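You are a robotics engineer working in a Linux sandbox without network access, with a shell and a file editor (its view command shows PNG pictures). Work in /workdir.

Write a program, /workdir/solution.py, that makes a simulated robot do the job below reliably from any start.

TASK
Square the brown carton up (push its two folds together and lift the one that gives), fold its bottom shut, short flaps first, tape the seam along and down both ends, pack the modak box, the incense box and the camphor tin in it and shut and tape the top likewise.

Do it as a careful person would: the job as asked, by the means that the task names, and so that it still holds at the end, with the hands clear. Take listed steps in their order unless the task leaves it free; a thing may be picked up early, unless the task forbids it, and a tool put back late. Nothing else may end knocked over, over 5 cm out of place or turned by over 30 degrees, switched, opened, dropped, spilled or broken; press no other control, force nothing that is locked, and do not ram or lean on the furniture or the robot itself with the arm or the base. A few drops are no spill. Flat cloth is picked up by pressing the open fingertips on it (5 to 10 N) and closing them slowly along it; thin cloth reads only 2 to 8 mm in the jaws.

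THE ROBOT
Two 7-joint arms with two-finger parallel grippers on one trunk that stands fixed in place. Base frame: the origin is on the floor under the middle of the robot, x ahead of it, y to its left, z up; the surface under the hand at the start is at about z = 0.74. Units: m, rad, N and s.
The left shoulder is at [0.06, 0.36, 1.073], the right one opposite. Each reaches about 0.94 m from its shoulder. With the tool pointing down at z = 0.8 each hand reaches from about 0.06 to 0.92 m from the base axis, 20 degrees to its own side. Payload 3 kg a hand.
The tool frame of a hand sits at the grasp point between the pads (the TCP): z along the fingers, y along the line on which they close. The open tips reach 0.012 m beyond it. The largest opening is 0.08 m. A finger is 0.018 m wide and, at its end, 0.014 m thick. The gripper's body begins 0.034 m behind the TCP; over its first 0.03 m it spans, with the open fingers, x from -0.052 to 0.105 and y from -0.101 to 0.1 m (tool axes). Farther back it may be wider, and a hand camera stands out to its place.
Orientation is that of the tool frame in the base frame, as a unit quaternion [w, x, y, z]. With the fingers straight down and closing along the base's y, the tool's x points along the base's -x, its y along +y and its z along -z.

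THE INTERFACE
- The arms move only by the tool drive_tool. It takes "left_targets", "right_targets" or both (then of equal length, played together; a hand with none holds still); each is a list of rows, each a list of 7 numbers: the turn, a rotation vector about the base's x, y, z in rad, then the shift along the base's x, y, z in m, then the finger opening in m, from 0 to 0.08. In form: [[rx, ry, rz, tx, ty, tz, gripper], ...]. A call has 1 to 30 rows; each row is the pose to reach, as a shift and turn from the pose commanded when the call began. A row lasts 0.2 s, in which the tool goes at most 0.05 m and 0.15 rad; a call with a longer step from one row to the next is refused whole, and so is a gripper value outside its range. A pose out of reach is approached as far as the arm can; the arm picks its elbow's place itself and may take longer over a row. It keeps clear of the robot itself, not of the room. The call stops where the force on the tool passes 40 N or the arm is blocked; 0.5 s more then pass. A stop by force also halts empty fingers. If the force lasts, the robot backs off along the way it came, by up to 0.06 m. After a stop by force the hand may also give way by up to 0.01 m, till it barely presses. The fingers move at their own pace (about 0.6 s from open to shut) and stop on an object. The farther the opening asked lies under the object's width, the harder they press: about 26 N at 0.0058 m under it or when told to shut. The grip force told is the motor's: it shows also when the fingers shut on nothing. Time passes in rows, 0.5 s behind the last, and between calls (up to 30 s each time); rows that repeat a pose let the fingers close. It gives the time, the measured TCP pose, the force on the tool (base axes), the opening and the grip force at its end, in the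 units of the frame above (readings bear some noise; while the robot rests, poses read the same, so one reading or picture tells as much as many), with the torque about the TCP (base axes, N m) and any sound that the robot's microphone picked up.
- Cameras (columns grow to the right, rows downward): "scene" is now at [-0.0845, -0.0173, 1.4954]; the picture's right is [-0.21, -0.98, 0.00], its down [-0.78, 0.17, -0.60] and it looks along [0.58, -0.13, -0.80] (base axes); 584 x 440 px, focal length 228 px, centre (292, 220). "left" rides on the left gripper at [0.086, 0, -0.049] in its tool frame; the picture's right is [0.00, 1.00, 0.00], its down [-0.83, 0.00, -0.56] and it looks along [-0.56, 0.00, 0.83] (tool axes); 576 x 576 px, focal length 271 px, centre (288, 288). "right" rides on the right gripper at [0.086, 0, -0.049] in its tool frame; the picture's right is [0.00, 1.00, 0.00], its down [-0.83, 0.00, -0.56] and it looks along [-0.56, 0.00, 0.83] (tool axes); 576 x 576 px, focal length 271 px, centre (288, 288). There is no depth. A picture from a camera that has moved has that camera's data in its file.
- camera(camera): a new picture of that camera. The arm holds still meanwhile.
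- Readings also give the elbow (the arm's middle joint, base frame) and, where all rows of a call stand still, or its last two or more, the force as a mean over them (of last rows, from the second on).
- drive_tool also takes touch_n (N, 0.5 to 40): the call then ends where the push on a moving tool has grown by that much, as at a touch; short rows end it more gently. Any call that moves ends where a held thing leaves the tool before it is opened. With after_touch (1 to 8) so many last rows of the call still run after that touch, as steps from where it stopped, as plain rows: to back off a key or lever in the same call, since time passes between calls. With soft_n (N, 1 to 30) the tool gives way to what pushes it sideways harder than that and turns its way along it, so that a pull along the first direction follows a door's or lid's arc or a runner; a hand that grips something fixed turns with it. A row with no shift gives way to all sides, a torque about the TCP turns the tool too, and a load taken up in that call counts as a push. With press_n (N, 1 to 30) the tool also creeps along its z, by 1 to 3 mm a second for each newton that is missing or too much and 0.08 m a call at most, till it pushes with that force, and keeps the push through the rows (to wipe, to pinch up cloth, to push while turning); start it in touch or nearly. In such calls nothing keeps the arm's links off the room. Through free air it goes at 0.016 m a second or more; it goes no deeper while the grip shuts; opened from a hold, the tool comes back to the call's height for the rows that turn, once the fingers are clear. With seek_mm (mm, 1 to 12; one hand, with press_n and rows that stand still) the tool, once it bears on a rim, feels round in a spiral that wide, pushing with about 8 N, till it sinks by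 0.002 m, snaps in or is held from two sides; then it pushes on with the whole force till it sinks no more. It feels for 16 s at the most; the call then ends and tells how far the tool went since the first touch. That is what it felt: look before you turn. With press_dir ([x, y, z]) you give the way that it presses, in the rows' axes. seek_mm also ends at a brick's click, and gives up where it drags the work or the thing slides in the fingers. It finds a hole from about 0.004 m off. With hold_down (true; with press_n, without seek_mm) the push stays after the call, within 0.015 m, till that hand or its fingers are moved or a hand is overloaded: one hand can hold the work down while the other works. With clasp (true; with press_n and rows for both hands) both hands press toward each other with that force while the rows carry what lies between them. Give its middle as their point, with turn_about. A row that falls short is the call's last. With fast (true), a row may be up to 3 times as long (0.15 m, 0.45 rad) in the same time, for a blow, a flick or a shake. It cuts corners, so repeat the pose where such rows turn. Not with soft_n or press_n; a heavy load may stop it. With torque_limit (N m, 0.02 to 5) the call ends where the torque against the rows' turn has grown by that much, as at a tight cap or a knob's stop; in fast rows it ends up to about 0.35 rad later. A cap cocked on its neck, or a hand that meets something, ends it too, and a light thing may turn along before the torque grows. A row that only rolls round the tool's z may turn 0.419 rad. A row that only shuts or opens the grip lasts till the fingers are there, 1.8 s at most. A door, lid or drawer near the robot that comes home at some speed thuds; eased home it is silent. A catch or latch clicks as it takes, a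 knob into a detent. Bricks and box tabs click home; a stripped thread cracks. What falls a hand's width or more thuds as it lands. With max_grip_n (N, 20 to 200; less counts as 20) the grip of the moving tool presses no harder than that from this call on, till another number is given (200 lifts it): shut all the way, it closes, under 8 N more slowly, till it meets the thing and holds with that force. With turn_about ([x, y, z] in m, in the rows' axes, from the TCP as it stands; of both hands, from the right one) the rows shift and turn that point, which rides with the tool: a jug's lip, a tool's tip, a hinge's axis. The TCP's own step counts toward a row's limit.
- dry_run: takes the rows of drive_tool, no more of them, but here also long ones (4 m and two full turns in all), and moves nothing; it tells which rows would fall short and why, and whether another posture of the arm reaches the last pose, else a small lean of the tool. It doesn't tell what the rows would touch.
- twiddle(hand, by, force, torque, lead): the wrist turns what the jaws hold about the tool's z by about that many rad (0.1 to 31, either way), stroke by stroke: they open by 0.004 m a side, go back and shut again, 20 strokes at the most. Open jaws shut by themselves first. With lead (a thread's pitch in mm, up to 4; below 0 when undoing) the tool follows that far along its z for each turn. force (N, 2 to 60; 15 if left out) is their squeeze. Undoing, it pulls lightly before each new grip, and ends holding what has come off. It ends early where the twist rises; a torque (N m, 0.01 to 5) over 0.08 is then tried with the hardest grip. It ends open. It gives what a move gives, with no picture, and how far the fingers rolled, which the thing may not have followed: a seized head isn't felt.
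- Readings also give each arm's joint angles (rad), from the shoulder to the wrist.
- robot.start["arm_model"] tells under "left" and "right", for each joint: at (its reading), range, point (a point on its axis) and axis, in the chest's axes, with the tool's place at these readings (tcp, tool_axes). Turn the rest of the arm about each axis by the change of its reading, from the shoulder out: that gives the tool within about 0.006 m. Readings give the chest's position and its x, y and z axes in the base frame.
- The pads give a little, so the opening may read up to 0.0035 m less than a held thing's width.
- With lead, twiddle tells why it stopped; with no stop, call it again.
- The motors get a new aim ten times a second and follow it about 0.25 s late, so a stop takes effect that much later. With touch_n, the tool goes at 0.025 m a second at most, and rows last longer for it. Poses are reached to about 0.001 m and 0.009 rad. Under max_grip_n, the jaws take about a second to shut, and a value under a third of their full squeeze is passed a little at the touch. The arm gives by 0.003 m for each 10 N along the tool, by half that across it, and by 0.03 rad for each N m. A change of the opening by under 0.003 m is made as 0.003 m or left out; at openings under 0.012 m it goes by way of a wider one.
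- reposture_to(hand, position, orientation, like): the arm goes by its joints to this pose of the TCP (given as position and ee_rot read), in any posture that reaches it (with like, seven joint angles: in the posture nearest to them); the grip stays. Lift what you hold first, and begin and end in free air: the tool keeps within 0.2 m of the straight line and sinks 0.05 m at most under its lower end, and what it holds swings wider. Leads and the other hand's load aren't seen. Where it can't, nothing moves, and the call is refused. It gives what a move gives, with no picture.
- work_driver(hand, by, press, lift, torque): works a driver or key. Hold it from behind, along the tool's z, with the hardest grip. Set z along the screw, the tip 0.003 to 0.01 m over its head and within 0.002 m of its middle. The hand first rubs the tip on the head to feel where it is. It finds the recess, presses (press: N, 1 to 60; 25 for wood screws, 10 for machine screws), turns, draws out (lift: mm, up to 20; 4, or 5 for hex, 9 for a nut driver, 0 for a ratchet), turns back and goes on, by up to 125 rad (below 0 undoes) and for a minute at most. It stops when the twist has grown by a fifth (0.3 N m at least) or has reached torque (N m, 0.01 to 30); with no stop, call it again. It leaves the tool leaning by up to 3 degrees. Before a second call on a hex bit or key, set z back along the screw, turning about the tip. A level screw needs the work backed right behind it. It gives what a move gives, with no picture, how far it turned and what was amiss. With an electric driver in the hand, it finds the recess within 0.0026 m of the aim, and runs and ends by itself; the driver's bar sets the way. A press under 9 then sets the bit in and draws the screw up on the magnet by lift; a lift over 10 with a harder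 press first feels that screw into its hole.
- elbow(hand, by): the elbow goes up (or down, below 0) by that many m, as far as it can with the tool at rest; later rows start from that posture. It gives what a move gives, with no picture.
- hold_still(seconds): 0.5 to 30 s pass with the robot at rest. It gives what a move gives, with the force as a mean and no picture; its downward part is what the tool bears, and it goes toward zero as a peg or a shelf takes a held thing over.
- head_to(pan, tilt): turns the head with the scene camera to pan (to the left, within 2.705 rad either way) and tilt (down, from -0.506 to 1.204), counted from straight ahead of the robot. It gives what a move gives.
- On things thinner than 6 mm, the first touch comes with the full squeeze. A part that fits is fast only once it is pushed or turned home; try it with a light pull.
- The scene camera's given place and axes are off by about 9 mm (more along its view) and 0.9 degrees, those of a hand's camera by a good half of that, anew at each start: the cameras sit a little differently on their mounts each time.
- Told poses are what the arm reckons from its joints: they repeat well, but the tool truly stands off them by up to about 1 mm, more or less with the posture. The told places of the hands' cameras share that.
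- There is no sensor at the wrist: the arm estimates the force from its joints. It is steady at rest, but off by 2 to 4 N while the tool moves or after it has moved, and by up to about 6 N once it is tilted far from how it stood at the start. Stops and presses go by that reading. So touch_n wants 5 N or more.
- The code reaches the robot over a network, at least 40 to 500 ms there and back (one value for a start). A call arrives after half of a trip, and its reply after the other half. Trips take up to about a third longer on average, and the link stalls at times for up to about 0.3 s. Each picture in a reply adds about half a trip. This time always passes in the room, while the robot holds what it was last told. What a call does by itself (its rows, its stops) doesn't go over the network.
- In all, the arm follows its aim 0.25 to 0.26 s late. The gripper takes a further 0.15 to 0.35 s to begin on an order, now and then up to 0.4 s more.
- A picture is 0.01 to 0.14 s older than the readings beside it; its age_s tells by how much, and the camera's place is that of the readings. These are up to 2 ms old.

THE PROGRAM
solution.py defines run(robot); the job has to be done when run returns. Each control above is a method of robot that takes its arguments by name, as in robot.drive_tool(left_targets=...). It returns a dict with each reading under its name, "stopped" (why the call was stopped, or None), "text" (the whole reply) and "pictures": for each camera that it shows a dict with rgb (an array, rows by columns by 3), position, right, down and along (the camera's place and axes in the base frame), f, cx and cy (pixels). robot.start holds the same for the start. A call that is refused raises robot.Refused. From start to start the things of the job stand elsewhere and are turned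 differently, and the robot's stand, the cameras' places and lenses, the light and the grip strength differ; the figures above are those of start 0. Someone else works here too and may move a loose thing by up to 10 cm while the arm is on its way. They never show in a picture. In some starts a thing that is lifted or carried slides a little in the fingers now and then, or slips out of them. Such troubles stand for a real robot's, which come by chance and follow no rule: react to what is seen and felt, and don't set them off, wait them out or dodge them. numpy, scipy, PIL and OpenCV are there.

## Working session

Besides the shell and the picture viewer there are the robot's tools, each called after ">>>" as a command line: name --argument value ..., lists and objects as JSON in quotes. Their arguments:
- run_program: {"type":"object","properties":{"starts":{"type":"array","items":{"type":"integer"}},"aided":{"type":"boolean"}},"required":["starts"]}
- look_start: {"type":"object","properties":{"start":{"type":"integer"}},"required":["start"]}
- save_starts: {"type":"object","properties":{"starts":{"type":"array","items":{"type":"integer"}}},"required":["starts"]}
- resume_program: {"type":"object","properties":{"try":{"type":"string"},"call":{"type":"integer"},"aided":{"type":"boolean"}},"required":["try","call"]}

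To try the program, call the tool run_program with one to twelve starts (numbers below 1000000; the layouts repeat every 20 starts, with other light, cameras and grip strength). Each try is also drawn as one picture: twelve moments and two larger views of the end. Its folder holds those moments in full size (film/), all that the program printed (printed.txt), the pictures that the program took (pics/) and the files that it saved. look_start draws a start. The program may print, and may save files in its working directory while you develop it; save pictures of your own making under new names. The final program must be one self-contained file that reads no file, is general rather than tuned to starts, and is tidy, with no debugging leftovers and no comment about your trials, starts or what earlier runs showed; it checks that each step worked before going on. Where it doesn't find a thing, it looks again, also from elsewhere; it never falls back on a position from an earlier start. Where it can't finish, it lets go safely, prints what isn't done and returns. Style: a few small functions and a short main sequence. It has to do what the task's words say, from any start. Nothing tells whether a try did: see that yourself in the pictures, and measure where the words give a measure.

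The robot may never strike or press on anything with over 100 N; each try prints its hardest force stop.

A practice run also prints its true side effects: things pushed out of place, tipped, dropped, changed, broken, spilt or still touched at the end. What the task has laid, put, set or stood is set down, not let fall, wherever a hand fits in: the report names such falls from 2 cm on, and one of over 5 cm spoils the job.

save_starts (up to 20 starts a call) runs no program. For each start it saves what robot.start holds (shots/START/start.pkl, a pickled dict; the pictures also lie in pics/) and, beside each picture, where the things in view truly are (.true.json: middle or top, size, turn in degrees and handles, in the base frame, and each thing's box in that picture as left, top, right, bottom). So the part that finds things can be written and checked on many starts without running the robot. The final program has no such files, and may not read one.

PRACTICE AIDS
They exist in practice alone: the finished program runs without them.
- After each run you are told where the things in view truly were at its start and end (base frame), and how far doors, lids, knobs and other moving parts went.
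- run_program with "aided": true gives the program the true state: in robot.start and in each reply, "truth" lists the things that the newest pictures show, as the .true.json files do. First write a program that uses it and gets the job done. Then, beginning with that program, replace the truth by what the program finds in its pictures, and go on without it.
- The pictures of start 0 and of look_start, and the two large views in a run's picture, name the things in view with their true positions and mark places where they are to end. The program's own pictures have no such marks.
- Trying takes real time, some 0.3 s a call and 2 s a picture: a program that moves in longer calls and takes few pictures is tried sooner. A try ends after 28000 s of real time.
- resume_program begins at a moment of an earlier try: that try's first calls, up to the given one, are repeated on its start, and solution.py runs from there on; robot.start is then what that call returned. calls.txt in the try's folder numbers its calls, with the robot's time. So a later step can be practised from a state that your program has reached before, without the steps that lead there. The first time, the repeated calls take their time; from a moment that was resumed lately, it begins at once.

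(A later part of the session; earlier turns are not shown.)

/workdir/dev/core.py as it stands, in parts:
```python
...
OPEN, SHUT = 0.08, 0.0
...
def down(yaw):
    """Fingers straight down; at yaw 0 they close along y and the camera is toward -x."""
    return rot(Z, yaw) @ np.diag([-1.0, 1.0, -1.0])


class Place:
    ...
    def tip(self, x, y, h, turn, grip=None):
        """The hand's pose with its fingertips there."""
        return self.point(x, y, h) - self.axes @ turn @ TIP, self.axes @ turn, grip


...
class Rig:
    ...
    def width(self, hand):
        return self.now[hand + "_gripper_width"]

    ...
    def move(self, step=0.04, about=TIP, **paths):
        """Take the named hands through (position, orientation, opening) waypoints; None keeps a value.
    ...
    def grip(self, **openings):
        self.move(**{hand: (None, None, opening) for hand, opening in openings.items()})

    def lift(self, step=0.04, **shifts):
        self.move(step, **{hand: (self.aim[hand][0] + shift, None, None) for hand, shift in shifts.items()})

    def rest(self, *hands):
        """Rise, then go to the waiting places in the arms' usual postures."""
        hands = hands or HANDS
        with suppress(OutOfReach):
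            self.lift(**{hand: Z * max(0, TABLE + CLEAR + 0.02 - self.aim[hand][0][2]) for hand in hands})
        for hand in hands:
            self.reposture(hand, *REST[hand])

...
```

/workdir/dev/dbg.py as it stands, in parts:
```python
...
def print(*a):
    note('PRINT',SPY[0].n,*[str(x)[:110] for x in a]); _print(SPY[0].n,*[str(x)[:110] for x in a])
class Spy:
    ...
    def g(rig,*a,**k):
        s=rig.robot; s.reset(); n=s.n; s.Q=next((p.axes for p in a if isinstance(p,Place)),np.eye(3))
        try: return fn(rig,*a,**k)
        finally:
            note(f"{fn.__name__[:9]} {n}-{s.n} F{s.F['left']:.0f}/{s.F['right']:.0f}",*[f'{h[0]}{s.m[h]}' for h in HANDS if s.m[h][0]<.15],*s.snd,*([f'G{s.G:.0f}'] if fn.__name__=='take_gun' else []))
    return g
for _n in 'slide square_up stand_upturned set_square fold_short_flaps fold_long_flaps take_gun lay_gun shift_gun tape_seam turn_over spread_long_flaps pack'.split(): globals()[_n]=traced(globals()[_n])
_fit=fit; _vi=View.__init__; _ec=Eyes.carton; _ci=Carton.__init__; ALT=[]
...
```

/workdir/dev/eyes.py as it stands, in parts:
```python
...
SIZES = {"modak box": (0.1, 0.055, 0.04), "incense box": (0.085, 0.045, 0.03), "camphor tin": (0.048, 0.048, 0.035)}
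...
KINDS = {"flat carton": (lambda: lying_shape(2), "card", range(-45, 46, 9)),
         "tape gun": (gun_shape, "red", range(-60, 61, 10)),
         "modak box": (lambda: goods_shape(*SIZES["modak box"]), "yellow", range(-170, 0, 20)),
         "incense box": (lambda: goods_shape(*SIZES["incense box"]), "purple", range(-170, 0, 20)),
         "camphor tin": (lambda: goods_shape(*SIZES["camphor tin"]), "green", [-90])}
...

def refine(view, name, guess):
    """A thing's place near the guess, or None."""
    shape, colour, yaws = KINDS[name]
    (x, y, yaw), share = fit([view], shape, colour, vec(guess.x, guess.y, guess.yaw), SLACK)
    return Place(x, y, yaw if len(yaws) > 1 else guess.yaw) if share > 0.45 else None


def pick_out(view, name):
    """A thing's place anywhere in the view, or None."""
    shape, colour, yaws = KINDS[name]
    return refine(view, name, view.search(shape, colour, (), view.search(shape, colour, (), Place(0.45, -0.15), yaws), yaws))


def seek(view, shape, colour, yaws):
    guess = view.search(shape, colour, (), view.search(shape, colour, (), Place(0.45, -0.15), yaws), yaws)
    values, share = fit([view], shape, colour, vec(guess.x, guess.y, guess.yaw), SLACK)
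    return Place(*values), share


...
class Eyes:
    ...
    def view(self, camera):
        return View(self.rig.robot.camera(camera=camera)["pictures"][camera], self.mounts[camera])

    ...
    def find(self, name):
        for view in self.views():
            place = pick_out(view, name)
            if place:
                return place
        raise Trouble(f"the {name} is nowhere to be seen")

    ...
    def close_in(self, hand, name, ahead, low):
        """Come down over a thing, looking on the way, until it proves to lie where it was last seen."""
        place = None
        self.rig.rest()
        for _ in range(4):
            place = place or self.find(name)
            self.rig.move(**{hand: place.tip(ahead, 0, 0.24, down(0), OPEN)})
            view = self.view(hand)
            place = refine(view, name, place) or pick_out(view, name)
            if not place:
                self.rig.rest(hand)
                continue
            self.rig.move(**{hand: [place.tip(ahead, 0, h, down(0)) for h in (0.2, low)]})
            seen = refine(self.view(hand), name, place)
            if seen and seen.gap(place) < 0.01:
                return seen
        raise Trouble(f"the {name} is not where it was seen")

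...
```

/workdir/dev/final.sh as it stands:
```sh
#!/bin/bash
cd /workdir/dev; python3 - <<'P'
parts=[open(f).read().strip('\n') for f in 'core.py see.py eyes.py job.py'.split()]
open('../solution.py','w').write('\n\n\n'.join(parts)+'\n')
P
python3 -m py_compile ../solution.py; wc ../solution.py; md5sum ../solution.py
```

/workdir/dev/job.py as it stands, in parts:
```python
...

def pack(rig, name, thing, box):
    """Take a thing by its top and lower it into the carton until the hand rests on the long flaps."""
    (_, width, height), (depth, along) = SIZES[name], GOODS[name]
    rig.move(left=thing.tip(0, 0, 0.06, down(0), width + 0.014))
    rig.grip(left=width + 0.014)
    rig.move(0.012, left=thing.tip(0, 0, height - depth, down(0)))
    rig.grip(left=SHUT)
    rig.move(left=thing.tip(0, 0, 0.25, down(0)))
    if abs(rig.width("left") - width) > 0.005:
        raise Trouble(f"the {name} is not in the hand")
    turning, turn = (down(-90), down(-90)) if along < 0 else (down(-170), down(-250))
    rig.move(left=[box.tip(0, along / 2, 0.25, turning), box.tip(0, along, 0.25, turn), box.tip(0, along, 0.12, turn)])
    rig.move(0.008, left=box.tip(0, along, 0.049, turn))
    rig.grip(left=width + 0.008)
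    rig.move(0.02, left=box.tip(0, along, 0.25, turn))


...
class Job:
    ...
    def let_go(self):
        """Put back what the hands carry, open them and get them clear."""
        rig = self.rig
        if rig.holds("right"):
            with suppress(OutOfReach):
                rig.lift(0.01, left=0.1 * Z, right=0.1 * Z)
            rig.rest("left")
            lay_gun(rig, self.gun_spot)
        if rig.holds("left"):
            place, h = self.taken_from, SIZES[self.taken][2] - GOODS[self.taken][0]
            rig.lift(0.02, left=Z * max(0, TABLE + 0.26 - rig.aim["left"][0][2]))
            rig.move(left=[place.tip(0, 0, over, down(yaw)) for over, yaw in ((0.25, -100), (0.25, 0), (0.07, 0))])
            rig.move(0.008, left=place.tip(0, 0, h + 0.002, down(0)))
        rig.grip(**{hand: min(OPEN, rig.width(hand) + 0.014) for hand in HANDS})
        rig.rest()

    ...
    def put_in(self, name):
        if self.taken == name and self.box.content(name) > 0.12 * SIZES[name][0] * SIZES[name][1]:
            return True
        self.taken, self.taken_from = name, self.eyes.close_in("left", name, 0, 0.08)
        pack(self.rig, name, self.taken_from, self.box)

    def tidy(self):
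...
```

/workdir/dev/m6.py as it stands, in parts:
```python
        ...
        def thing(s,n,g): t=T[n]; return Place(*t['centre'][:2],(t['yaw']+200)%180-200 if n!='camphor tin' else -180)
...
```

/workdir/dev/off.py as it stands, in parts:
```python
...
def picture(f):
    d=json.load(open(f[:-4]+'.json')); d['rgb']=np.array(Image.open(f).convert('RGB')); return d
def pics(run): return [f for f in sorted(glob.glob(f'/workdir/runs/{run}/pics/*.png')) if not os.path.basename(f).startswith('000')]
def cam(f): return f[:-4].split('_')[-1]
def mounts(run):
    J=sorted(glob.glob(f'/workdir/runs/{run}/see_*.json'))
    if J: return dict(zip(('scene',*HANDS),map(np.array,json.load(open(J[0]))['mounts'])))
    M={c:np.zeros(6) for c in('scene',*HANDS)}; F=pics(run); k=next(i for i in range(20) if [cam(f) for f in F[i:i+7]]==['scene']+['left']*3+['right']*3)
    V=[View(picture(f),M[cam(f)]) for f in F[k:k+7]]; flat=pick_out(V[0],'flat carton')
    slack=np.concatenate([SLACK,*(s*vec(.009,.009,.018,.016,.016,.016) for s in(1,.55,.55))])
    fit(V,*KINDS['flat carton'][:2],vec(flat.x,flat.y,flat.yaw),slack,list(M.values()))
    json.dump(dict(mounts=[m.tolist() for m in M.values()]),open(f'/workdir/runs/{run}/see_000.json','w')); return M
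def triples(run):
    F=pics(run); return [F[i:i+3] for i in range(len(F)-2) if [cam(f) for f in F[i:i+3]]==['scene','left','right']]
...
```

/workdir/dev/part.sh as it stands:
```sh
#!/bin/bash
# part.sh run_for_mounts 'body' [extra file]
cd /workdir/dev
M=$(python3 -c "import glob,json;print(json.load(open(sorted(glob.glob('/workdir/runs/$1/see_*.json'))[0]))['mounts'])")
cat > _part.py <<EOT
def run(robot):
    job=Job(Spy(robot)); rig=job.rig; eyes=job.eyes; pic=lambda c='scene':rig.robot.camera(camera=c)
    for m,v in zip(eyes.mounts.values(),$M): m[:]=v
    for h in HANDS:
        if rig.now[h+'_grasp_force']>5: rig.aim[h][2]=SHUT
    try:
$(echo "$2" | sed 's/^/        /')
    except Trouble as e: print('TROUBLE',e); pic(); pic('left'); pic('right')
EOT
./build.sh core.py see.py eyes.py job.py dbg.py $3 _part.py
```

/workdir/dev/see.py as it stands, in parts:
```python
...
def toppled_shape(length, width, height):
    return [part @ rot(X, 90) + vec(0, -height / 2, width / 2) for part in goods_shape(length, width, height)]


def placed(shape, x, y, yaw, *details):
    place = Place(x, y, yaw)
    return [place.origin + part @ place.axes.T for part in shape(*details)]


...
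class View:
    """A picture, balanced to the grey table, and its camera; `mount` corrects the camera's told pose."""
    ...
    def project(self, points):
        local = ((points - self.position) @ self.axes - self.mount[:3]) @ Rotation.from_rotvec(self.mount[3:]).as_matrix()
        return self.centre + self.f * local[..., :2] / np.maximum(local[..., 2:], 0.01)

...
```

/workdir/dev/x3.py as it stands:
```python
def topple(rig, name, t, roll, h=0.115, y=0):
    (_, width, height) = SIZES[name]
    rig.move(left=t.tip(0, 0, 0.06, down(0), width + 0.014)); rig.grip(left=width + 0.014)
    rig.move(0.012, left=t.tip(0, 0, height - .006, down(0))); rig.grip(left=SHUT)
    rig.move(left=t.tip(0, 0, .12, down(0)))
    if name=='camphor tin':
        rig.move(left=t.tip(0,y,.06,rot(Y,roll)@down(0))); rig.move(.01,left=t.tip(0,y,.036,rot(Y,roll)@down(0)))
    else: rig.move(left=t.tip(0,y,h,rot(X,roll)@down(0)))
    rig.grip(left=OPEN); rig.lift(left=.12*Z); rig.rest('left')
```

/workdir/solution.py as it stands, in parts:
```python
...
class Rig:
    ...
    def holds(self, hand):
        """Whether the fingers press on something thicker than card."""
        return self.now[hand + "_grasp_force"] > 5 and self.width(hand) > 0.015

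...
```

```bash
cd /workdir/dev; ls ../runs/090_start121/pics/*.png | xargs -n1 basename | tr '\n' ' '; cat > o4.py <<'E'
from off import *
M=mounts('088_start121'); run=sys.argv[1]; ims=[]
for a in sys.argv[2:]:
    n,k=a.split(':'); name=[x for x in SIZES if x[0]==k][0]; p=picture(f'/workdir/runs/{run}/pics/{int(n):03d}_left.png'); v=View(p,M['left']); sh,c,y=KINDS[name]; im=p['rgb'].copy()
    for shape,yaws,col in((sh,y,(255,0,0)),(lambda:toppled_shape(*SIZES[name]),range(-175,0,15),(0,0,255))):
        P,q=seek(v,shape,c,yaws); print(name,'%.3f %.3f %.0f q%.2f'%(P.x,P.y,P.yaw,q)); px=v.project(placed(shape,P.x,P.y,P.yaw)[0]); cv2.polylines(im,[cv2.convexHull(np.int32(px*16))],True,col,1,shift=4)
    u,w=np.int32(px.mean(0)); ims.append(cv2.resize(im[w-75:w+75,u-75:u+75],(375,375)))
Image.fromarray(np.hstack(ims)).save('/workdir/pics/a.png')
E
L=$(ls ../runs/090_start121/pics/*left.png | tail -3 | xargs -n1 basename | cut -c1-3); set -- $L; python3 o4.py 090_start121 $1:m $2:i $3:c
```

```text
298_right.png 302_scene.png 304_left.png 306_left.png 317_scene.png 321_scene.png 323_left.png 325_left.png 336_scene.png 340_scene.png 342_left.png 344_left.png 355_scene.png 356_scene.png 358_left.png 361_scene.png 363_left.png 366_scene.png 368_left.png modak box 0.321 0.147 -89 q0.76
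modak box 0.322 0.151 -77 q0.26
incense box 0.471 0.134 -84 q1.00
incense box 0.464 0.133 -84 q0.47
camphor tin 0.606 0.132 -90 q0.74
camphor tin 0.602 0.133 -89 q0.64
```

View /workdir/pics/a.png

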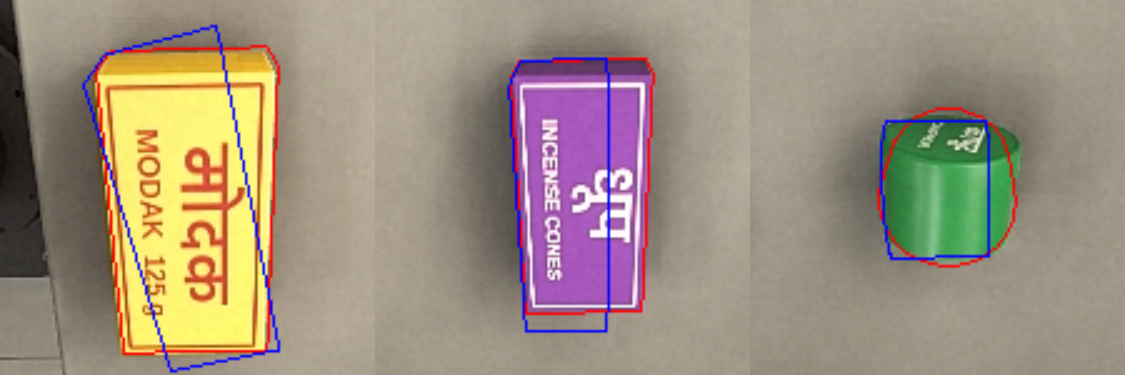

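```bash
cd /workdir/dev; cp see_087.bak see.py; cp eyes_087.bak eyes.py
python3 - <<'E'
def sub(f,a,b):
    s=open(f).read(); assert s.count(a)==1,(f,a,s.count(a)); open(f,'w').write(s.replace(a,b))
sub('job.py','''    if abs(rig.width("left") - width) > 0.005:
''','''    if min(abs(rig.width("left") - side) for side in (width, height)) > 0.005:      # a fall may leave it on its side
''')
E
cat >> x3.py <<'E'
def carry(rig,name,t,g,dz=0):
    (_, width, height) = SIZES[name]
    rig.move(left=t.tip(0, 0, 0.07, down(0), width + 0.014)); rig.grip(left=width + 0.014)
    rig.move(0.012, left=t.tip(0, 0, height - .005+dz, down(0))); rig.grip(left=SHUT)
    rig.move(.015,left=[t.tip(0, 0, .09, down(0)),g.tip(0, 0, .09, down(0)),g.tip(0, 0, height - .004+dz, down(0))])
    rig.grip(left=width+.008); rig.lift(left=.12*Z); rig.rest('left')
E
./part.sh 088_start121 'carry(rig,"camphor tin",Place(.606,.135,-80),Place(.606,.135,-35),-.006)
job.box=job.expected=eyes.carton(Place(.462,-.122,0),TOP[:1])
job.complete(job.put_in,TOP[:1],"camphor tin"); pic(); pic("left")' x3.py; tail -3 ../runs/090_start121/calls.txt
```

```text
324 578.0 s camera
325 579.7 s drive_tool
326 581.7 s reposture_to
```

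>>> resume_program --try "090_start121" --call 326

```text
start 121: the program ran to its end; ended at 757 s after 132 calls; force stops 1, the hardest at 40 N; side effects: none; picture: runs/091_start121/film.png
truly, at the start (base frame, m): brown carton middle [0.468, -0.13, 0.742], turned -93.0 degrees; modak box middle [0.341, 0.147, 0.76], turned -87.0 degrees; brown carton inside top [0.426, -0.128, 0.813], turned -93.0 degrees; incense box middle [0.477, 0.134, 0.755], turned -76.0 degrees; camphor tin middle [0.56, 0.129, 0.757], turned -102.0 degrees; brown carton back top flap middle [0.545, -0.273, 0.751], turned to 0.0 degrees (shut 90.0, open 0.0); brown carton back wall middle [0.461, -0.269, 0.751], turned to 178.0 degrees (shut 90.0, open 0.0); red tape gun middle [0.462, -0.479, 0.769], turned 7.0 degrees; brown carton back bottom flap middle [0.378, -0.266, 0.751], turned to 0.0 degrees (shut 90.0, open 0.0); brown carton front top flap middle [0.551, -0.133, 0.742], turned to 0.0 degrees (shut 90.0, open 0.0); carton leaflet middle [0.788, -0.173, 0.873], turned -100.0 degrees; brown carton left top flap middle [0.549, -0.103, 0.748], turned to 0.0 degrees (shut 90.0, open 0.0); brown carton left wall middle [0.469, -0.1, 0.748], turned to 2.0 degrees (shut 90.0, open 0.0); brown carton front bottom flap middle [0.384, -0.126, 0.742], turned to 0.0 degrees (shut 90.0, open 0.0); brown carton left bottom flap middle [0.389, -0.096, 0.748], turned to 0.0 degrees (shut 90.0, open 0.0)
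truly, at the end (base frame, m): brown carton middle [0.533, -0.12, 0.79], turned -90.0 degrees; modak box middle [0.32, 0.146, 0.76], turned -89.0 degrees; brown carton inside top [0.462, -0.12, 0.748], turned -90.0 degrees; incense box middle [0.471, 0.134, 0.755], turned -84.0 degrees; camphor tin middle [0.46, -0.104, 0.768], turned -103.0 degrees; brown carton left top flap middle [0.462, -0.02, 0.87], turned to -1.1 degrees (shut 90.0, open 0.0); brown carton right top flap middle [0.461, -0.224, 0.87], turned to 1.4 degrees (shut 90.0, open 0.0); brown carton front top flap middle [0.56, -0.121, 0.861], turned to -49.4 degrees (shut 90.0, open 0.0); brown carton back top flap middle [0.363, -0.125, 0.862], turned to -47.7 degrees (shut 90.0, open 0.0); brown carton left wall middle [0.462, -0.021, 0.79], turned to 87.5 degrees (shut 90.0, open 0.0); brown carton right wall middle [0.461, -0.225, 0.79], turned to 87.5 degrees (shut 90.0, open 0.0); brown carton back wall middle [0.39, -0.125, 0.79], turned to 92.5 degrees (shut 90.0, open 0.0); brown carton left bottom flap middle [0.463, -0.057, 0.745], turned to 89.7 degrees (shut 90.0, open 0.0); brown carton right bottom flap middle [0.46, -0.189, 0.745], turned to 89.7 degrees (shut 90.0, open 0.0); brown carton front bottom flap middle [0.498, -0.12, 0.742], turned to 90.1 degrees (shut 90.0, open 0.0); brown carton back bottom flap middle [0.425, -0.126, 0.742], turned to 90.0 degrees (shut 90.0, open 0.0)
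truly, parts that move: brown carton back top flap turns from 90 (shut) to 0 (open) degrees: 0 at the start, -77.1 to 0 on the way, -47.7 at the end; brown carton back wall turns from 90 (shut) to 0 (open) degrees: 178 at the start, 92.5 to 178 on the way, 92.5 at the end; brown carton back bottom flap turns from 90 (shut) to 0 (open) degrees: 0 at the start, 0 to 90 on the way, 90 at the end; brown carton front top flap turns from 90 (shut) to 0 (open) degrees: 0 at the start, -79.9 to 0 on the way, -49.4 at the end; brown carton left top flap turns from 90 (shut) to 0 (open) degrees: 0 at the start, -1.1 to 0 on the way, -1.1 at the end; brown carton left wall turns from 90 (shut) to 0 (open) degrees: 2 at the start, 2 to 87.5 on the way, 87.5 at the end; brown carton front bottom flap turns from 90 (shut) to 0 (open) degrees: 0 at the start, 0 to 90.1 on the way, 90.1 at the end; brown carton left bottom flap turns from 90 (shut) to 0 (open) degrees: 0 at the start, 0 to 89.8 on the way, 89.7 at the end
33 Mishap: the camphor tin is not where it was seen
61 Mishap: the camphor tin is not where it was seen
89 Mishap: the camphor tin is not where it was seen
```

```bash
cd /workdir/dev; grep -v '^   [.q]' ../runs/091_start121/log.txt | cut -c1-150 | sed -n '1,16p;48,75p'; ls ../runs/091_start121/pics/*left.png | xargs -n1 basename | tr '\n' ' '
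```

```text
  box 13 0.462 -0.122 -0.4 top0.098 a92 [-50. -52.  -0.   1.]  q 93 
  see 17 green1 0.617 0.133 -93.3 q1.00 
  see 19 green1 0.607 0.132 -78.0 q0.67 
  see 21 green1 0.610 0.128 -78.5 q0.41 
  see 23 green1 0.607 0.133 -91.0 q0.70 
  see 25 green1 0.608 0.126 -86.7 q0.38 
  see 27 green1 0.607 0.133 -76.7 q0.70 
  see 29 green1 0.608 0.126 -87.5 q0.39 
  see 31 green1 0.607 0.132 -79.6 q0.71 
  see 33 green1 0.609 0.126 -83.3 q0.41 
PRINT 33 Mishap: the camphor tin is not where it was seen
  box 41 0.462 -0.122 -0.4 top0.098 a92 [-50. -52.   0.   1.]  q 93 
  see 45 green1 0.617 0.134 -92.9 q1.00 
  see 47 green1 0.608 0.132 -73.1 q0.67 
  see 49 green1 0.608 0.126 -83.8 q0.40 
  see 51 green1 0.608 0.132 -79.3 q0.76 
386_left.png 393_left.png 395_left.png 397_left.png 399_left.png 401_left.png 403_left.png 405_left.png 407_left.png 414_left.png 421_left.png 423_left.png 425_left.png 427_left.png 429_left.png 431_left.png 433_left.png 435_left.png 442_left.png 449_left.png 451_left.png 453_left.png 455_left.png 457_left.png 459_left.png 461_left.png 463_left.png 470_left.png 477_left.png 479_left.png 481_left.png 483_left.png 485_left.png 487_left.png 504_left.png 507_left.png 
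```

```bash
cd /workdir/dev; python3 - <<'E'
def sub(f,a,b):
    s=open(f).read(); assert s.count(a)==1,(f,a,s.count(a)); open(f,'w').write(s.replace(a,b))
sub('eyes.py','def refine(view, name, guess):\n    """A thing\'s place near the guess, or None."""','def refine(view, name, guess, least=0.45):\n    """A thing\'s place near the guess, or None if less than that share of its outline fits."""')
sub('eyes.py','if share > 0.45 else None','if share > least else None')
sub('eyes.py','''        for _ in range(4):
            place = place or self.find(name)''','''        for least in (0.45, 0.45, 0.3, 0.3):        # at last a poor fit will do, as of a thing that fell on its side
            place = place or self.find(name)''')
sub('eyes.py','seen = refine(self.view(hand), name, place)','seen = refine(self.view(hand), name, place, least)')
E
./part.sh 088_start121 'job.box=job.expected=eyes.carton(Place(.462,-.122,0),TOP[:1])
job.complete(job.put_in,TOP[:1],"modak box")
i=eyes.close_in("left","incense box",0,.08); t=eyes.close_in("left","camphor tin",0,.08); p=i.point(0.005,.0225+.024+.006,0)
carry(rig,"camphor tin",Place(t.x,t.y,-170),Place(p[0],p[1],-170))
job.complete(job.put_in,TOP[:1],"incense box"); job.complete(job.put_in,TOP[:1],"camphor tin"); pic(); pic("left")' x3.py
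```

```text
(no output)
```

>>> resume_program --try "088_start121" --call 254

```text
start 121: the program ran to its end; ended at 738 s after 182 calls; force stops 4, the hardest at 50 N; side effects: none; picture: runs/092_start121/film.png
truly, at the start (base frame, m): brown carton middle [0.468, -0.13, 0.742], turned -93.0 degrees; modak box middle [0.341, 0.147, 0.76], turned -87.0 degrees; brown carton inside top [0.426, -0.128, 0.813], turned -93.0 degrees; incense box middle [0.477, 0.134, 0.755], turned -76.0 degrees; camphor tin middle [0.56, 0.129, 0.757], turned -102.0 degrees; brown carton back top flap middle [0.545, -0.273, 0.751], turned to 0.0 degrees (shut 90.0, open 0.0); brown carton back wall middle [0.461, -0.269, 0.751], turned to 178.0 degrees (shut 90.0, open 0.0); red tape gun middle [0.462, -0.479, 0.769], turned 7.0 degrees; brown carton back bottom flap middle [0.378, -0.266, 0.751], turned to 0.0 degrees (shut 90.0, open 0.0); brown carton front top flap middle [0.551, -0.133, 0.742], turned to 0.0 degrees (shut 90.0, open 0.0); carton leaflet middle [0.788, -0.173, 0.873], turned -100.0 degrees; brown carton left top flap middle [0.549, -0.103, 0.748], turned to 0.0 degrees (shut 90.0, open 0.0); brown carton left wall middle [0.469, -0.1, 0.748], turned to 2.0 degrees (shut 90.0, open 0.0); brown carton front bottom flap middle [0.384, -0.126, 0.742], turned to 0.0 degrees (shut 90.0, open 0.0); brown carton left bottom flap middle [0.389, -0.096, 0.748], turned to 0.0 degrees (shut 90.0, open 0.0)
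truly, at the end (base frame, m): brown carton middle [0.533, -0.121, 0.79], turned -90.0 degrees; modak box middle [0.465, -0.166, 0.767], turned -90.0 degrees; brown carton inside top [0.462, -0.12, 0.748], turned -90.0 degrees; incense box middle [0.464, -0.166, 0.802], turned -90.0 degrees; camphor tin middle [0.468, -0.087, 0.765], turned 95.0 degrees; brown carton left top flap middle [0.462, -0.021, 0.87], turned to -1.1 degrees (shut 90.0, open 0.0); brown carton right top flap middle [0.461, -0.224, 0.87], turned to 1.4 degrees (shut 90.0, open 0.0); brown carton back top flap middle [0.363, -0.126, 0.862], turned to -47.7 degrees (shut 90.0, open 0.0); brown carton front top flap middle [0.56, -0.121, 0.861], turned to -49.4 degrees (shut 90.0, open 0.0); brown carton left wall middle [0.462, -0.021, 0.79], turned to 87.5 degrees (shut 90.0, open 0.0); brown carton right wall middle [0.461, -0.225, 0.79], turned to 87.5 degrees (shut 90.0, open 0.0); brown carton back wall middle [0.39, -0.126, 0.79], turned to 92.5 degrees (shut 90.0, open 0.0); brown carton left bottom flap middle [0.463, -0.057, 0.745], turned to 89.7 degrees (shut 90.0, open 0.0); brown carton right bottom flap middle [0.46, -0.189, 0.745], turned to 89.7 degrees (shut 90.0, open 0.0); brown carton back bottom flap middle [0.425, -0.126, 0.742], turned to 90.0 degrees (shut 90.0, open 0.0); brown carton front bottom flap middle [0.498, -0.12, 0.742], turned to 90.0 degrees (shut 90.0, open 0.0)
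truly, parts that move: brown carton back top flap turns from 90 (shut) to 0 (open) degrees: 0 at the start, -79.8 to 0 on the way, -47.7 at the end; brown carton back wall turns from 90 (shut) to 0 (open) degrees: 178 at the start, 92.5 to 178 on the way, 92.5 at the end; brown carton back bottom flap turns from 90 (shut) to 0 (open) degrees: 0 at the start, 0 to 90 on the way, 90 at the end; brown carton front top flap turns from 90 (shut) to 0 (open) degrees: 0 at the start, -80.5 to 0 on the way, -49.4 at the end; brown carton left top flap turns from 90 (shut) to 0 (open) degrees: 0 at the start, -1.1 to 0 on the way, -1.1 at the end; brown carton left wall turns from 90 (shut) to 0 (open) degrees: 2 at the start, 2 to 87.5 on the way, 87.5 at the end; brown carton front bottom flap turns from 90 (shut) to 0 (open) degrees: 0 at the start, 0 to 90.1 on the way, 90 at the end; brown carton left bottom flap turns from 90 (shut) to 0 (open) degrees: 0 at the start, 0 to 89.8 on the way, 89.7 at the end
65 Mishap: stopped in row 4 (left hand): the force on the tool passed its limit at 40 N (the readings are from af
84 Mishap: stopped in row 4 (left hand): the force on the tool passed its limit at 40 N (the readings are from af
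103 Mishap: stopped in row 5 (left hand): the force on the tool passed its limit at 40 N (the readings are from af
122 Mishap: stopped in row 5 (left hand): the force on the tool passed its limit at 50 N (the readings are from af
```

```bash
cd /workdir/dev; python3 - <<'E'
def sub(f,a,b):
    s=open(f).read(); assert s.count(a)==1,(f,a,s.count(a)); open(f,'w').write(s.replace(a,b))
sub('job.py','''def pack(rig, name, thing, box):''','''def cramped_side(name, thing, tin):
    """The side of a box, 1 or -1, on which the tin stands where a finger has to go; else 0."""
    along, across, _ = (tin.origin - thing.origin) @ thing.axes
    room = np.hypot(max(0, abs(along) - 0.009), abs(across) - SIZES[name][1] / 2 - 0.021)
    return np.sign(across) if room < SIZES["camphor tin"][1] / 2 else 0


def draw_aside(rig, name, thing, way):
    """Press on a box's top and draw it sideways over the table."""
    height = SIZES[name][2]
    rig.move(left=thing.tip(0, 0, height + 0.02, down(0), SHUT))
    rig.grip(left=SHUT)
    rig.move(0.005, left=[thing.tip(0, y, height - 0.003, down(0)) for y in (0, way)])
    rig.lift(left=0.1 * Z)


def pack(rig, name, thing, box):''')
sub('job.py','''        self.taken, self.taken_from = name, self.eyes.close_in("left", name, 0, 0.08)
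        pack(self.rig, name, self.taken_from, self.box)
''','''        thing = self.eyes.close_in("left", name, 0, 0.08)
        tin = name != "camphor tin" and pick_out(self.eyes.view("left"), "camphor tin")
        side = tin and cramped_side(name, thing, tin)
        if side:
            draw_aside(self.rig, name, thing, -0.025 * side)
        else:
            self.taken, self.taken_from = name, thing
            pack(self.rig, name, thing, self.box)
''')
sub('dbg.py',"spread_long_flaps pack'","spread_long_flaps pack draw_aside'")
E
cat > o5.py <<'E'
from off import *
# the tin as seen from the low looks at the boxes
for run in sys.argv[1:]:
    M=mounts(run); F=pics(run); T={f for t in triples(run) for f in t}; L=[f for f in F[10:] if f not in T and cam(f)=='left']; out=[]
    for f,name in zip(L[1:4:2],SIZES):
        v=View(picture(f),M['left']); thing=pick_out(v,name); tin=pick_out(v,'camphor tin')
        if thing and tin:
            a,b,_=(tin.origin-thing.origin)@thing.axes; out.append('%s tin(%.3f %.3f) room %.0f side %d'%(name[0],tin.x,tin.y,1e3*(np.hypot(max(0,abs(a)-.009),abs(b)-SIZES[name][1]/2-.021)-.024),cramped_side(name,thing,tin)))
        else: out.append('%s thing %s tin %s'%(name[0],bool(thing),bool(tin)))
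    print(run,*out,sep=' | ')
E
python3 o5.py $(cd ../runs; ls -d 087_* 088_start12*)
./part.sh 088_start121 'job.box=job.expected=eyes.carton(Place(.462,-.122,0),TOP[:1])
job.complete(job.put_in,TOP[:1],"modak box")
i=eyes.close_in("left","incense box",0,.08); t=eyes.close_in("left","camphor tin",0,.08); p=i.point(0.005,.0225+.024+.003,0)
carry(rig,"camphor tin",Place(t.x,t.y,-170),Place(p[0],p[1],-170))
job.complete(job.put_in,TOP[:1],"incense box"); job.complete(job.put_in,TOP[:1],"camphor tin"); pic(); pic("left")' x3.py
```

```text
087_start110 | m thing True tin False | i tin(0.552 0.119) room 59 side 0
087_start111 | m thing True tin False | i tin(0.628 0.098) room 61 side 0
087_start112 | m thing True tin False | i tin(0.690 0.170) room 66 side 0
087_start113 | m thing True tin False | i tin(0.520 0.187) room 65 side 0
087_start114 | m thing True tin False | i tin(0.512 0.175) room 18 side 0
087_start115 | m thing True tin False | i tin(0.572 0.109) room 33 side 0
087_start116 | m thing True tin False | i tin(0.589 0.098) room 16 side 0
087_start117 | m thing True tin False | i tin(0.646 0.208) room 34 side 0
087_start118 | m thing True tin False | i tin(0.521 0.057) room 34 side 0
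087_start119 | m thing True tin False | i tin(0.558 0.198) room 81 side 0
088_start120 | m thing True tin False | i tin(0.592 -0.019) room 2 side 0
088_start121 | m thing True tin False | i tin(0.560 0.127) room 15 side 0
088_start122 | m tin(0.561 -0.021) room 113 side 0 | i tin(0.562 -0.022) room 14 side 0
088_start123 | m thing True tin False | i tin(0.584 0.148) room 38 side 0
088_start124 | m thing True tin False | i tin(0.516 0.018) room 8 side 0
088_start125 | m thing True tin False | i tin(0.566 0.172) room 19 side 0
088_start126 | m tin(0.511 0.119) room 151 side 0 | i tin(0.511 0.119) room 71 side 0
088_start127 | m tin(0.601 0.060) room 148 side 0 | i tin(0.603 0.059) room 31 side 0
088_start128 | m thing True tin False | i tin(0.579 0.142) room 81 side 0
088_start129 | m tin(0.570 -0.010) room 123 side 0 | i tin(0.569 -0.010) room 29 side 0
```

>>> resume_program --try "088_start121" --call 254

```text
start 121: the program ran to its end; ended at 675 s after 129 calls; force stops 0; side effects: none; picture: runs/093_start121/film.png
truly, at the start (base frame, m): brown carton middle [0.468, -0.13, 0.742], turned -93.0 degrees; modak box middle [0.341, 0.147, 0.76], turned -87.0 degrees; brown carton inside top [0.426, -0.128, 0.813], turned -93.0 degrees; incense box middle [0.477, 0.134, 0.755], turned -76.0 degrees; camphor tin middle [0.56, 0.129, 0.757], turned -102.0 degrees; brown carton back top flap middle [0.545, -0.273, 0.751], turned to 0.0 degrees (shut 90.0, open 0.0); brown carton back wall middle [0.461, -0.269, 0.751], turned to 178.0 degrees (shut 90.0, open 0.0); red tape gun middle [0.462, -0.479, 0.769], turned 7.0 degrees; brown carton back bottom flap middle [0.378, -0.266, 0.751], turned to 0.0 degrees (shut 90.0, open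 0.0); brown carton front top flap middle [0.551, -0.133, 0.742], turned to 0.0 degrees (shut 90.0, open 0.0); carton leaflet middle [0.788, -0.173, 0.873], turned -100.0 degrees; brown carton left top flap middle [0.549, -0.103, 0.748], turned to 0.0 degrees (shut 90.0, open 0.0); brown carton left wall middle [0.469, -0.1, 0.748], turned to 2.0 degrees (shut 90.0, open 0.0); brown carton front bottom flap middle [0.384, -0.126, 0.742], turned to 0.0 degrees (shut 90.0, open 0.0); brown carton left bottom flap middle [0.389, -0.096, 0.748], turned to 0.0 degrees (shut 90.0, open 0.0)
truly, at the end (base frame, m): brown carton middle [0.533, -0.12, 0.79], turned -90.0 degrees; modak box middle [0.464, -0.166, 0.767], turned -90.0 degrees; brown carton inside top [0.462, -0.12, 0.748], turned -90.0 degrees; incense box middle [0.464, -0.166, 0.802], turned -90.0 degrees; camphor tin middle [0.466, -0.086, 0.765], turned 99.0 degrees; brown carton left top flap middle [0.462, -0.021, 0.87], turned to -1.1 degrees (shut 90.0, open 0.0); brown carton right top flap middle [0.461, -0.224, 0.87], turned to 1.4 degrees (shut 90.0, open 0.0); brown carton back top flap middle [0.363, -0.126, 0.862], turned to -47.7 degrees (shut 90.0, open 0.0); brown carton front top flap middle [0.56, -0.121, 0.861], turned to -49.4 degrees (shut 90.0, open 0.0); brown carton left wall middle [0.462, -0.021, 0.79], turned to 87.5 degrees (shut 90.0, open 0.0); brown carton right wall middle [0.461, -0.225, 0.79], turned to 87.5 degrees (shut 90.0, open 0.0); brown carton back wall middle [0.39, -0.126, 0.79], turned to 92.5 degrees (shut 90.0, open 0.0); brown carton right bottom flap middle [0.46, -0.189, 0.745], turned to 89.7 degrees (shut 90.0, open 0.0); brown carton left bottom flap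 middle [0.463, -0.057, 0.745], turned to 89.7 degrees (shut 90.0, open 0.0); brown carton back bottom flap middle [0.425, -0.126, 0.742], turned to 90.0 degrees (shut 90.0, open 0.0); brown carton front bottom flap middle [0.498, -0.12, 0.742], turned to 90.0 degrees (shut 90.0, open 0.0)
truly, parts that move: brown carton back top flap turns from 90 (shut) to 0 (open) degrees: 0 at the start, -80.3 to 0 on the way, -47.7 at the end; brown carton back wall turns from 90 (shut) to 0 (open) degrees: 178 at the start, 92.5 to 178 on the way, 92.5 at the end; brown carton back bottom flap turns from 90 (shut) to 0 (open) degrees: 0 at the start, 0 to 90 on the way, 90 at the end; brown carton front top flap turns from 90 (shut) to 0 (open) degrees: 0 at the start, -80 to 0 on the way, -49.4 at the end; brown carton left top flap turns from 90 (shut) to 0 (open) degrees: 0 at the start, -1.1 to 0 on the way, -1.1 at the end; brown carton left wall turns from 90 (shut) to 0 (open) degrees: 2 at the start, 2 to 87.5 on the way, 87.5 at the end; brown carton front bottom flap turns from 90 (shut) to 0 (open) degrees: 0 at the start, 0 to 90.1 on the way, 90 at the end; brown carton left bottom flap turns from 90 (shut) to 0 (open) degrees: 0 at the start, 0 to 89.8 on the way, 89.7 at the end
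```

```bash
cd /workdir/dev; grep -E '^(draw|pack|  see|content|PRINT)' ../runs/093_start121/log.txt | cut -c1-120; grep -B9 '^draw' ../runs/093_start121/log.txt | grep '   \.' | cut -c1-70
```

```text
  see 8 yellow1 0.346 0.150 -90.3 q1.00 
  see 10 yellow1 0.342 0.149 -87.2 q0.71 
  see 12 yellow1 0.341 0.146 -87.1 q1.00 
  see 13 green1 0.227 -0.286 -90.0 q0.05 
pack 13-22 F16/2
content modak box 52.8
  see 34 purple1 0.483 0.134 -76.5 q0.95 
  see 36 purple1 0.478 0.135 -76.0 q1.00 
  see 38 purple1 0.477 0.133 -76.1 q0.93 
  see 42 green1 0.563 0.128 -90.0 q1.00 
  see 44 green1 0.560 0.128 -89.8 q1.00 
  see 46 green1 0.560 0.127 -88.6 q0.99 
  see 59 purple1 0.483 0.134 -76.1 q0.95 
  see 61 purple1 0.477 0.134 -75.9 q1.00 
  see 63 purple1 0.478 0.133 -76.1 q1.00 
  see 64 green1 0.528 0.138 -94.4 q0.85 
draw_asid 64-68 F11/1
  see 80 purple1 0.461 0.129 -77.3 q1.00 
  see 82 purple1 0.455 0.129 -76.3 q1.00 
  see 84 purple1 0.455 0.127 -76.2 q1.00 
  see 85 green1 0.527 0.138 -80.9 q0.96 
pack 85-94 F18/3
content incense box 22.5
  see 106 green1 0.532 0.140 -91.5 q1.00 
  see 108 green1 0.528 0.140 -90.0 q1.00 
  see 110 green1 0.528 0.138 -89.0 q0.99 
pack 110-119 F20/2
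content camphor tin 7.7
   . [65] l [0.478 0.134 0.801] F[-2. -3.  0.] T0.39 w0.0000 r [ 0.42 
   . [66] l [0.478 0.134 0.801] F[-2. -3.  0.] T0.39 w0.0000 r [ 0.42 
   . [67] l [0.456 0.128 0.782] F[-4.  2. 10.] T0.24 w0.0000 r [ 0.42 
   . [68] l [0.454 0.127 0.878] F[-1. -2. -0.] T0.29 w0.0000 r [ 0.42 
```

```bash
cd /workdir/dev; python3 - <<'E'
def sub(f,a,b):
    s=open(f).read(); assert s.count(a)==1,(f,a,s.count(a)); open(f,'w').write(s.replace(a,b))
sub('job.py','''        if rig.holds("right"):
            with''','''        if self.gun_home and rig.holds("right"):
            with''')
sub('job.py','''        if rig.holds("left"):
            place''','''        if self.taken and rig.holds("left"):
            place''')
sub('job.py','''SIZES[name][0] * SIZES[name][1]:
            return True''','''SIZES[name][0] * SIZES[name][1]:
            self.taken = None
            return True''')
E
./final.sh; diff sol_087.py.bak ../solution.py; awk 'length>125' ../solution.py | wc -l
```

```text
 1049  6240 50948 ../solution.py
6591308ea403c4a9aaf2905d7d68c098  ../solution.py
377,378c377,378
< def refine(view, name, guess):
<     """A thing's place near the guess, or None."""
---
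> def refine(view, name, guess, least=0.45):
>     """A thing's place near the guess, or None if less than that share of its outline fits."""
381c381
<     return Place(x, y, yaw if len(yaws) > 1 else guess.yaw) if share > 0.45 else None
---
>     return Place(x, y, yaw if len(yaws) > 1 else guess.yaw) if share > least else None
484c484
<         for _ in range(4):
---
>         for least in (0.45, 0.45, 0.3, 0.3):        # at last a poor fit will do, as of a thing that fell on its side
493c493
<             seen = refine(self.view(hand), name, place)
---
>             seen = refine(self.view(hand), name, place, least)
829a830,845
> def cramped_side(name, thing, tin):
>     """The side of a box, 1 or -1, on which the tin stands where a finger has to go; else 0."""
>     along, across, _ = (tin.origin - thing.origin) @ thing.axes
>     room = np.hypot(max(0, abs(along) - 0.009), abs(across) - SIZES[name][1] / 2 - 0.021)
>     return np.sign(across) if room < SIZES["camphor tin"][1] / 2 else 0
> 
> 
> def draw_aside(rig, name, thing, way):
>     """Press on a box's top and draw it sideways over the table."""
>     height = SIZES[name][2]
>     rig.move(left=thing.tip(0, 0, height + 0.02, down(0), SHUT))
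>     rig.grip(left=SHUT)
>     rig.move(0.005, left=[thing.tip(0, y, height - 0.003, down(0)) for y in (0, way)])
>     rig.lift(left=0.1 * Z)
> 
> 
838c854
<     if abs(rig.width("left") - width) > 0.005:
---
>     if min(abs(rig.width("left") - side) for side in (width, height)) > 0.005:      # a fall may leave it on its side
901c917
<         if rig.holds("right"):
---
>         if self.gun_home and rig.holds("right"):
906c922
<         if rig.holds("left"):
---
>         if self.taken and rig.holds("left"):
994a1011
>             self.taken = None
996,997c1013,1020
<         self.taken, self.taken_from = name, self.eyes.close_in("left", name, 0, 0.08)
<         pack(self.rig, name, self.taken_from, self.box)
---
>         thing = self.eyes.close_in("left", name, 0, 0.08)
>         tin = name != "camphor tin" and pick_out(self.eyes.view("left"), "camphor tin")
>         side = tin and cramped_side(name, thing, tin)
>         if side:
>             draw_aside(self.rig, name, thing, -0.025 * side)
>         else:
>             self.taken, self.taken_from = name, thing
>             pack(self.rig, name, thing, self.box)
1
```

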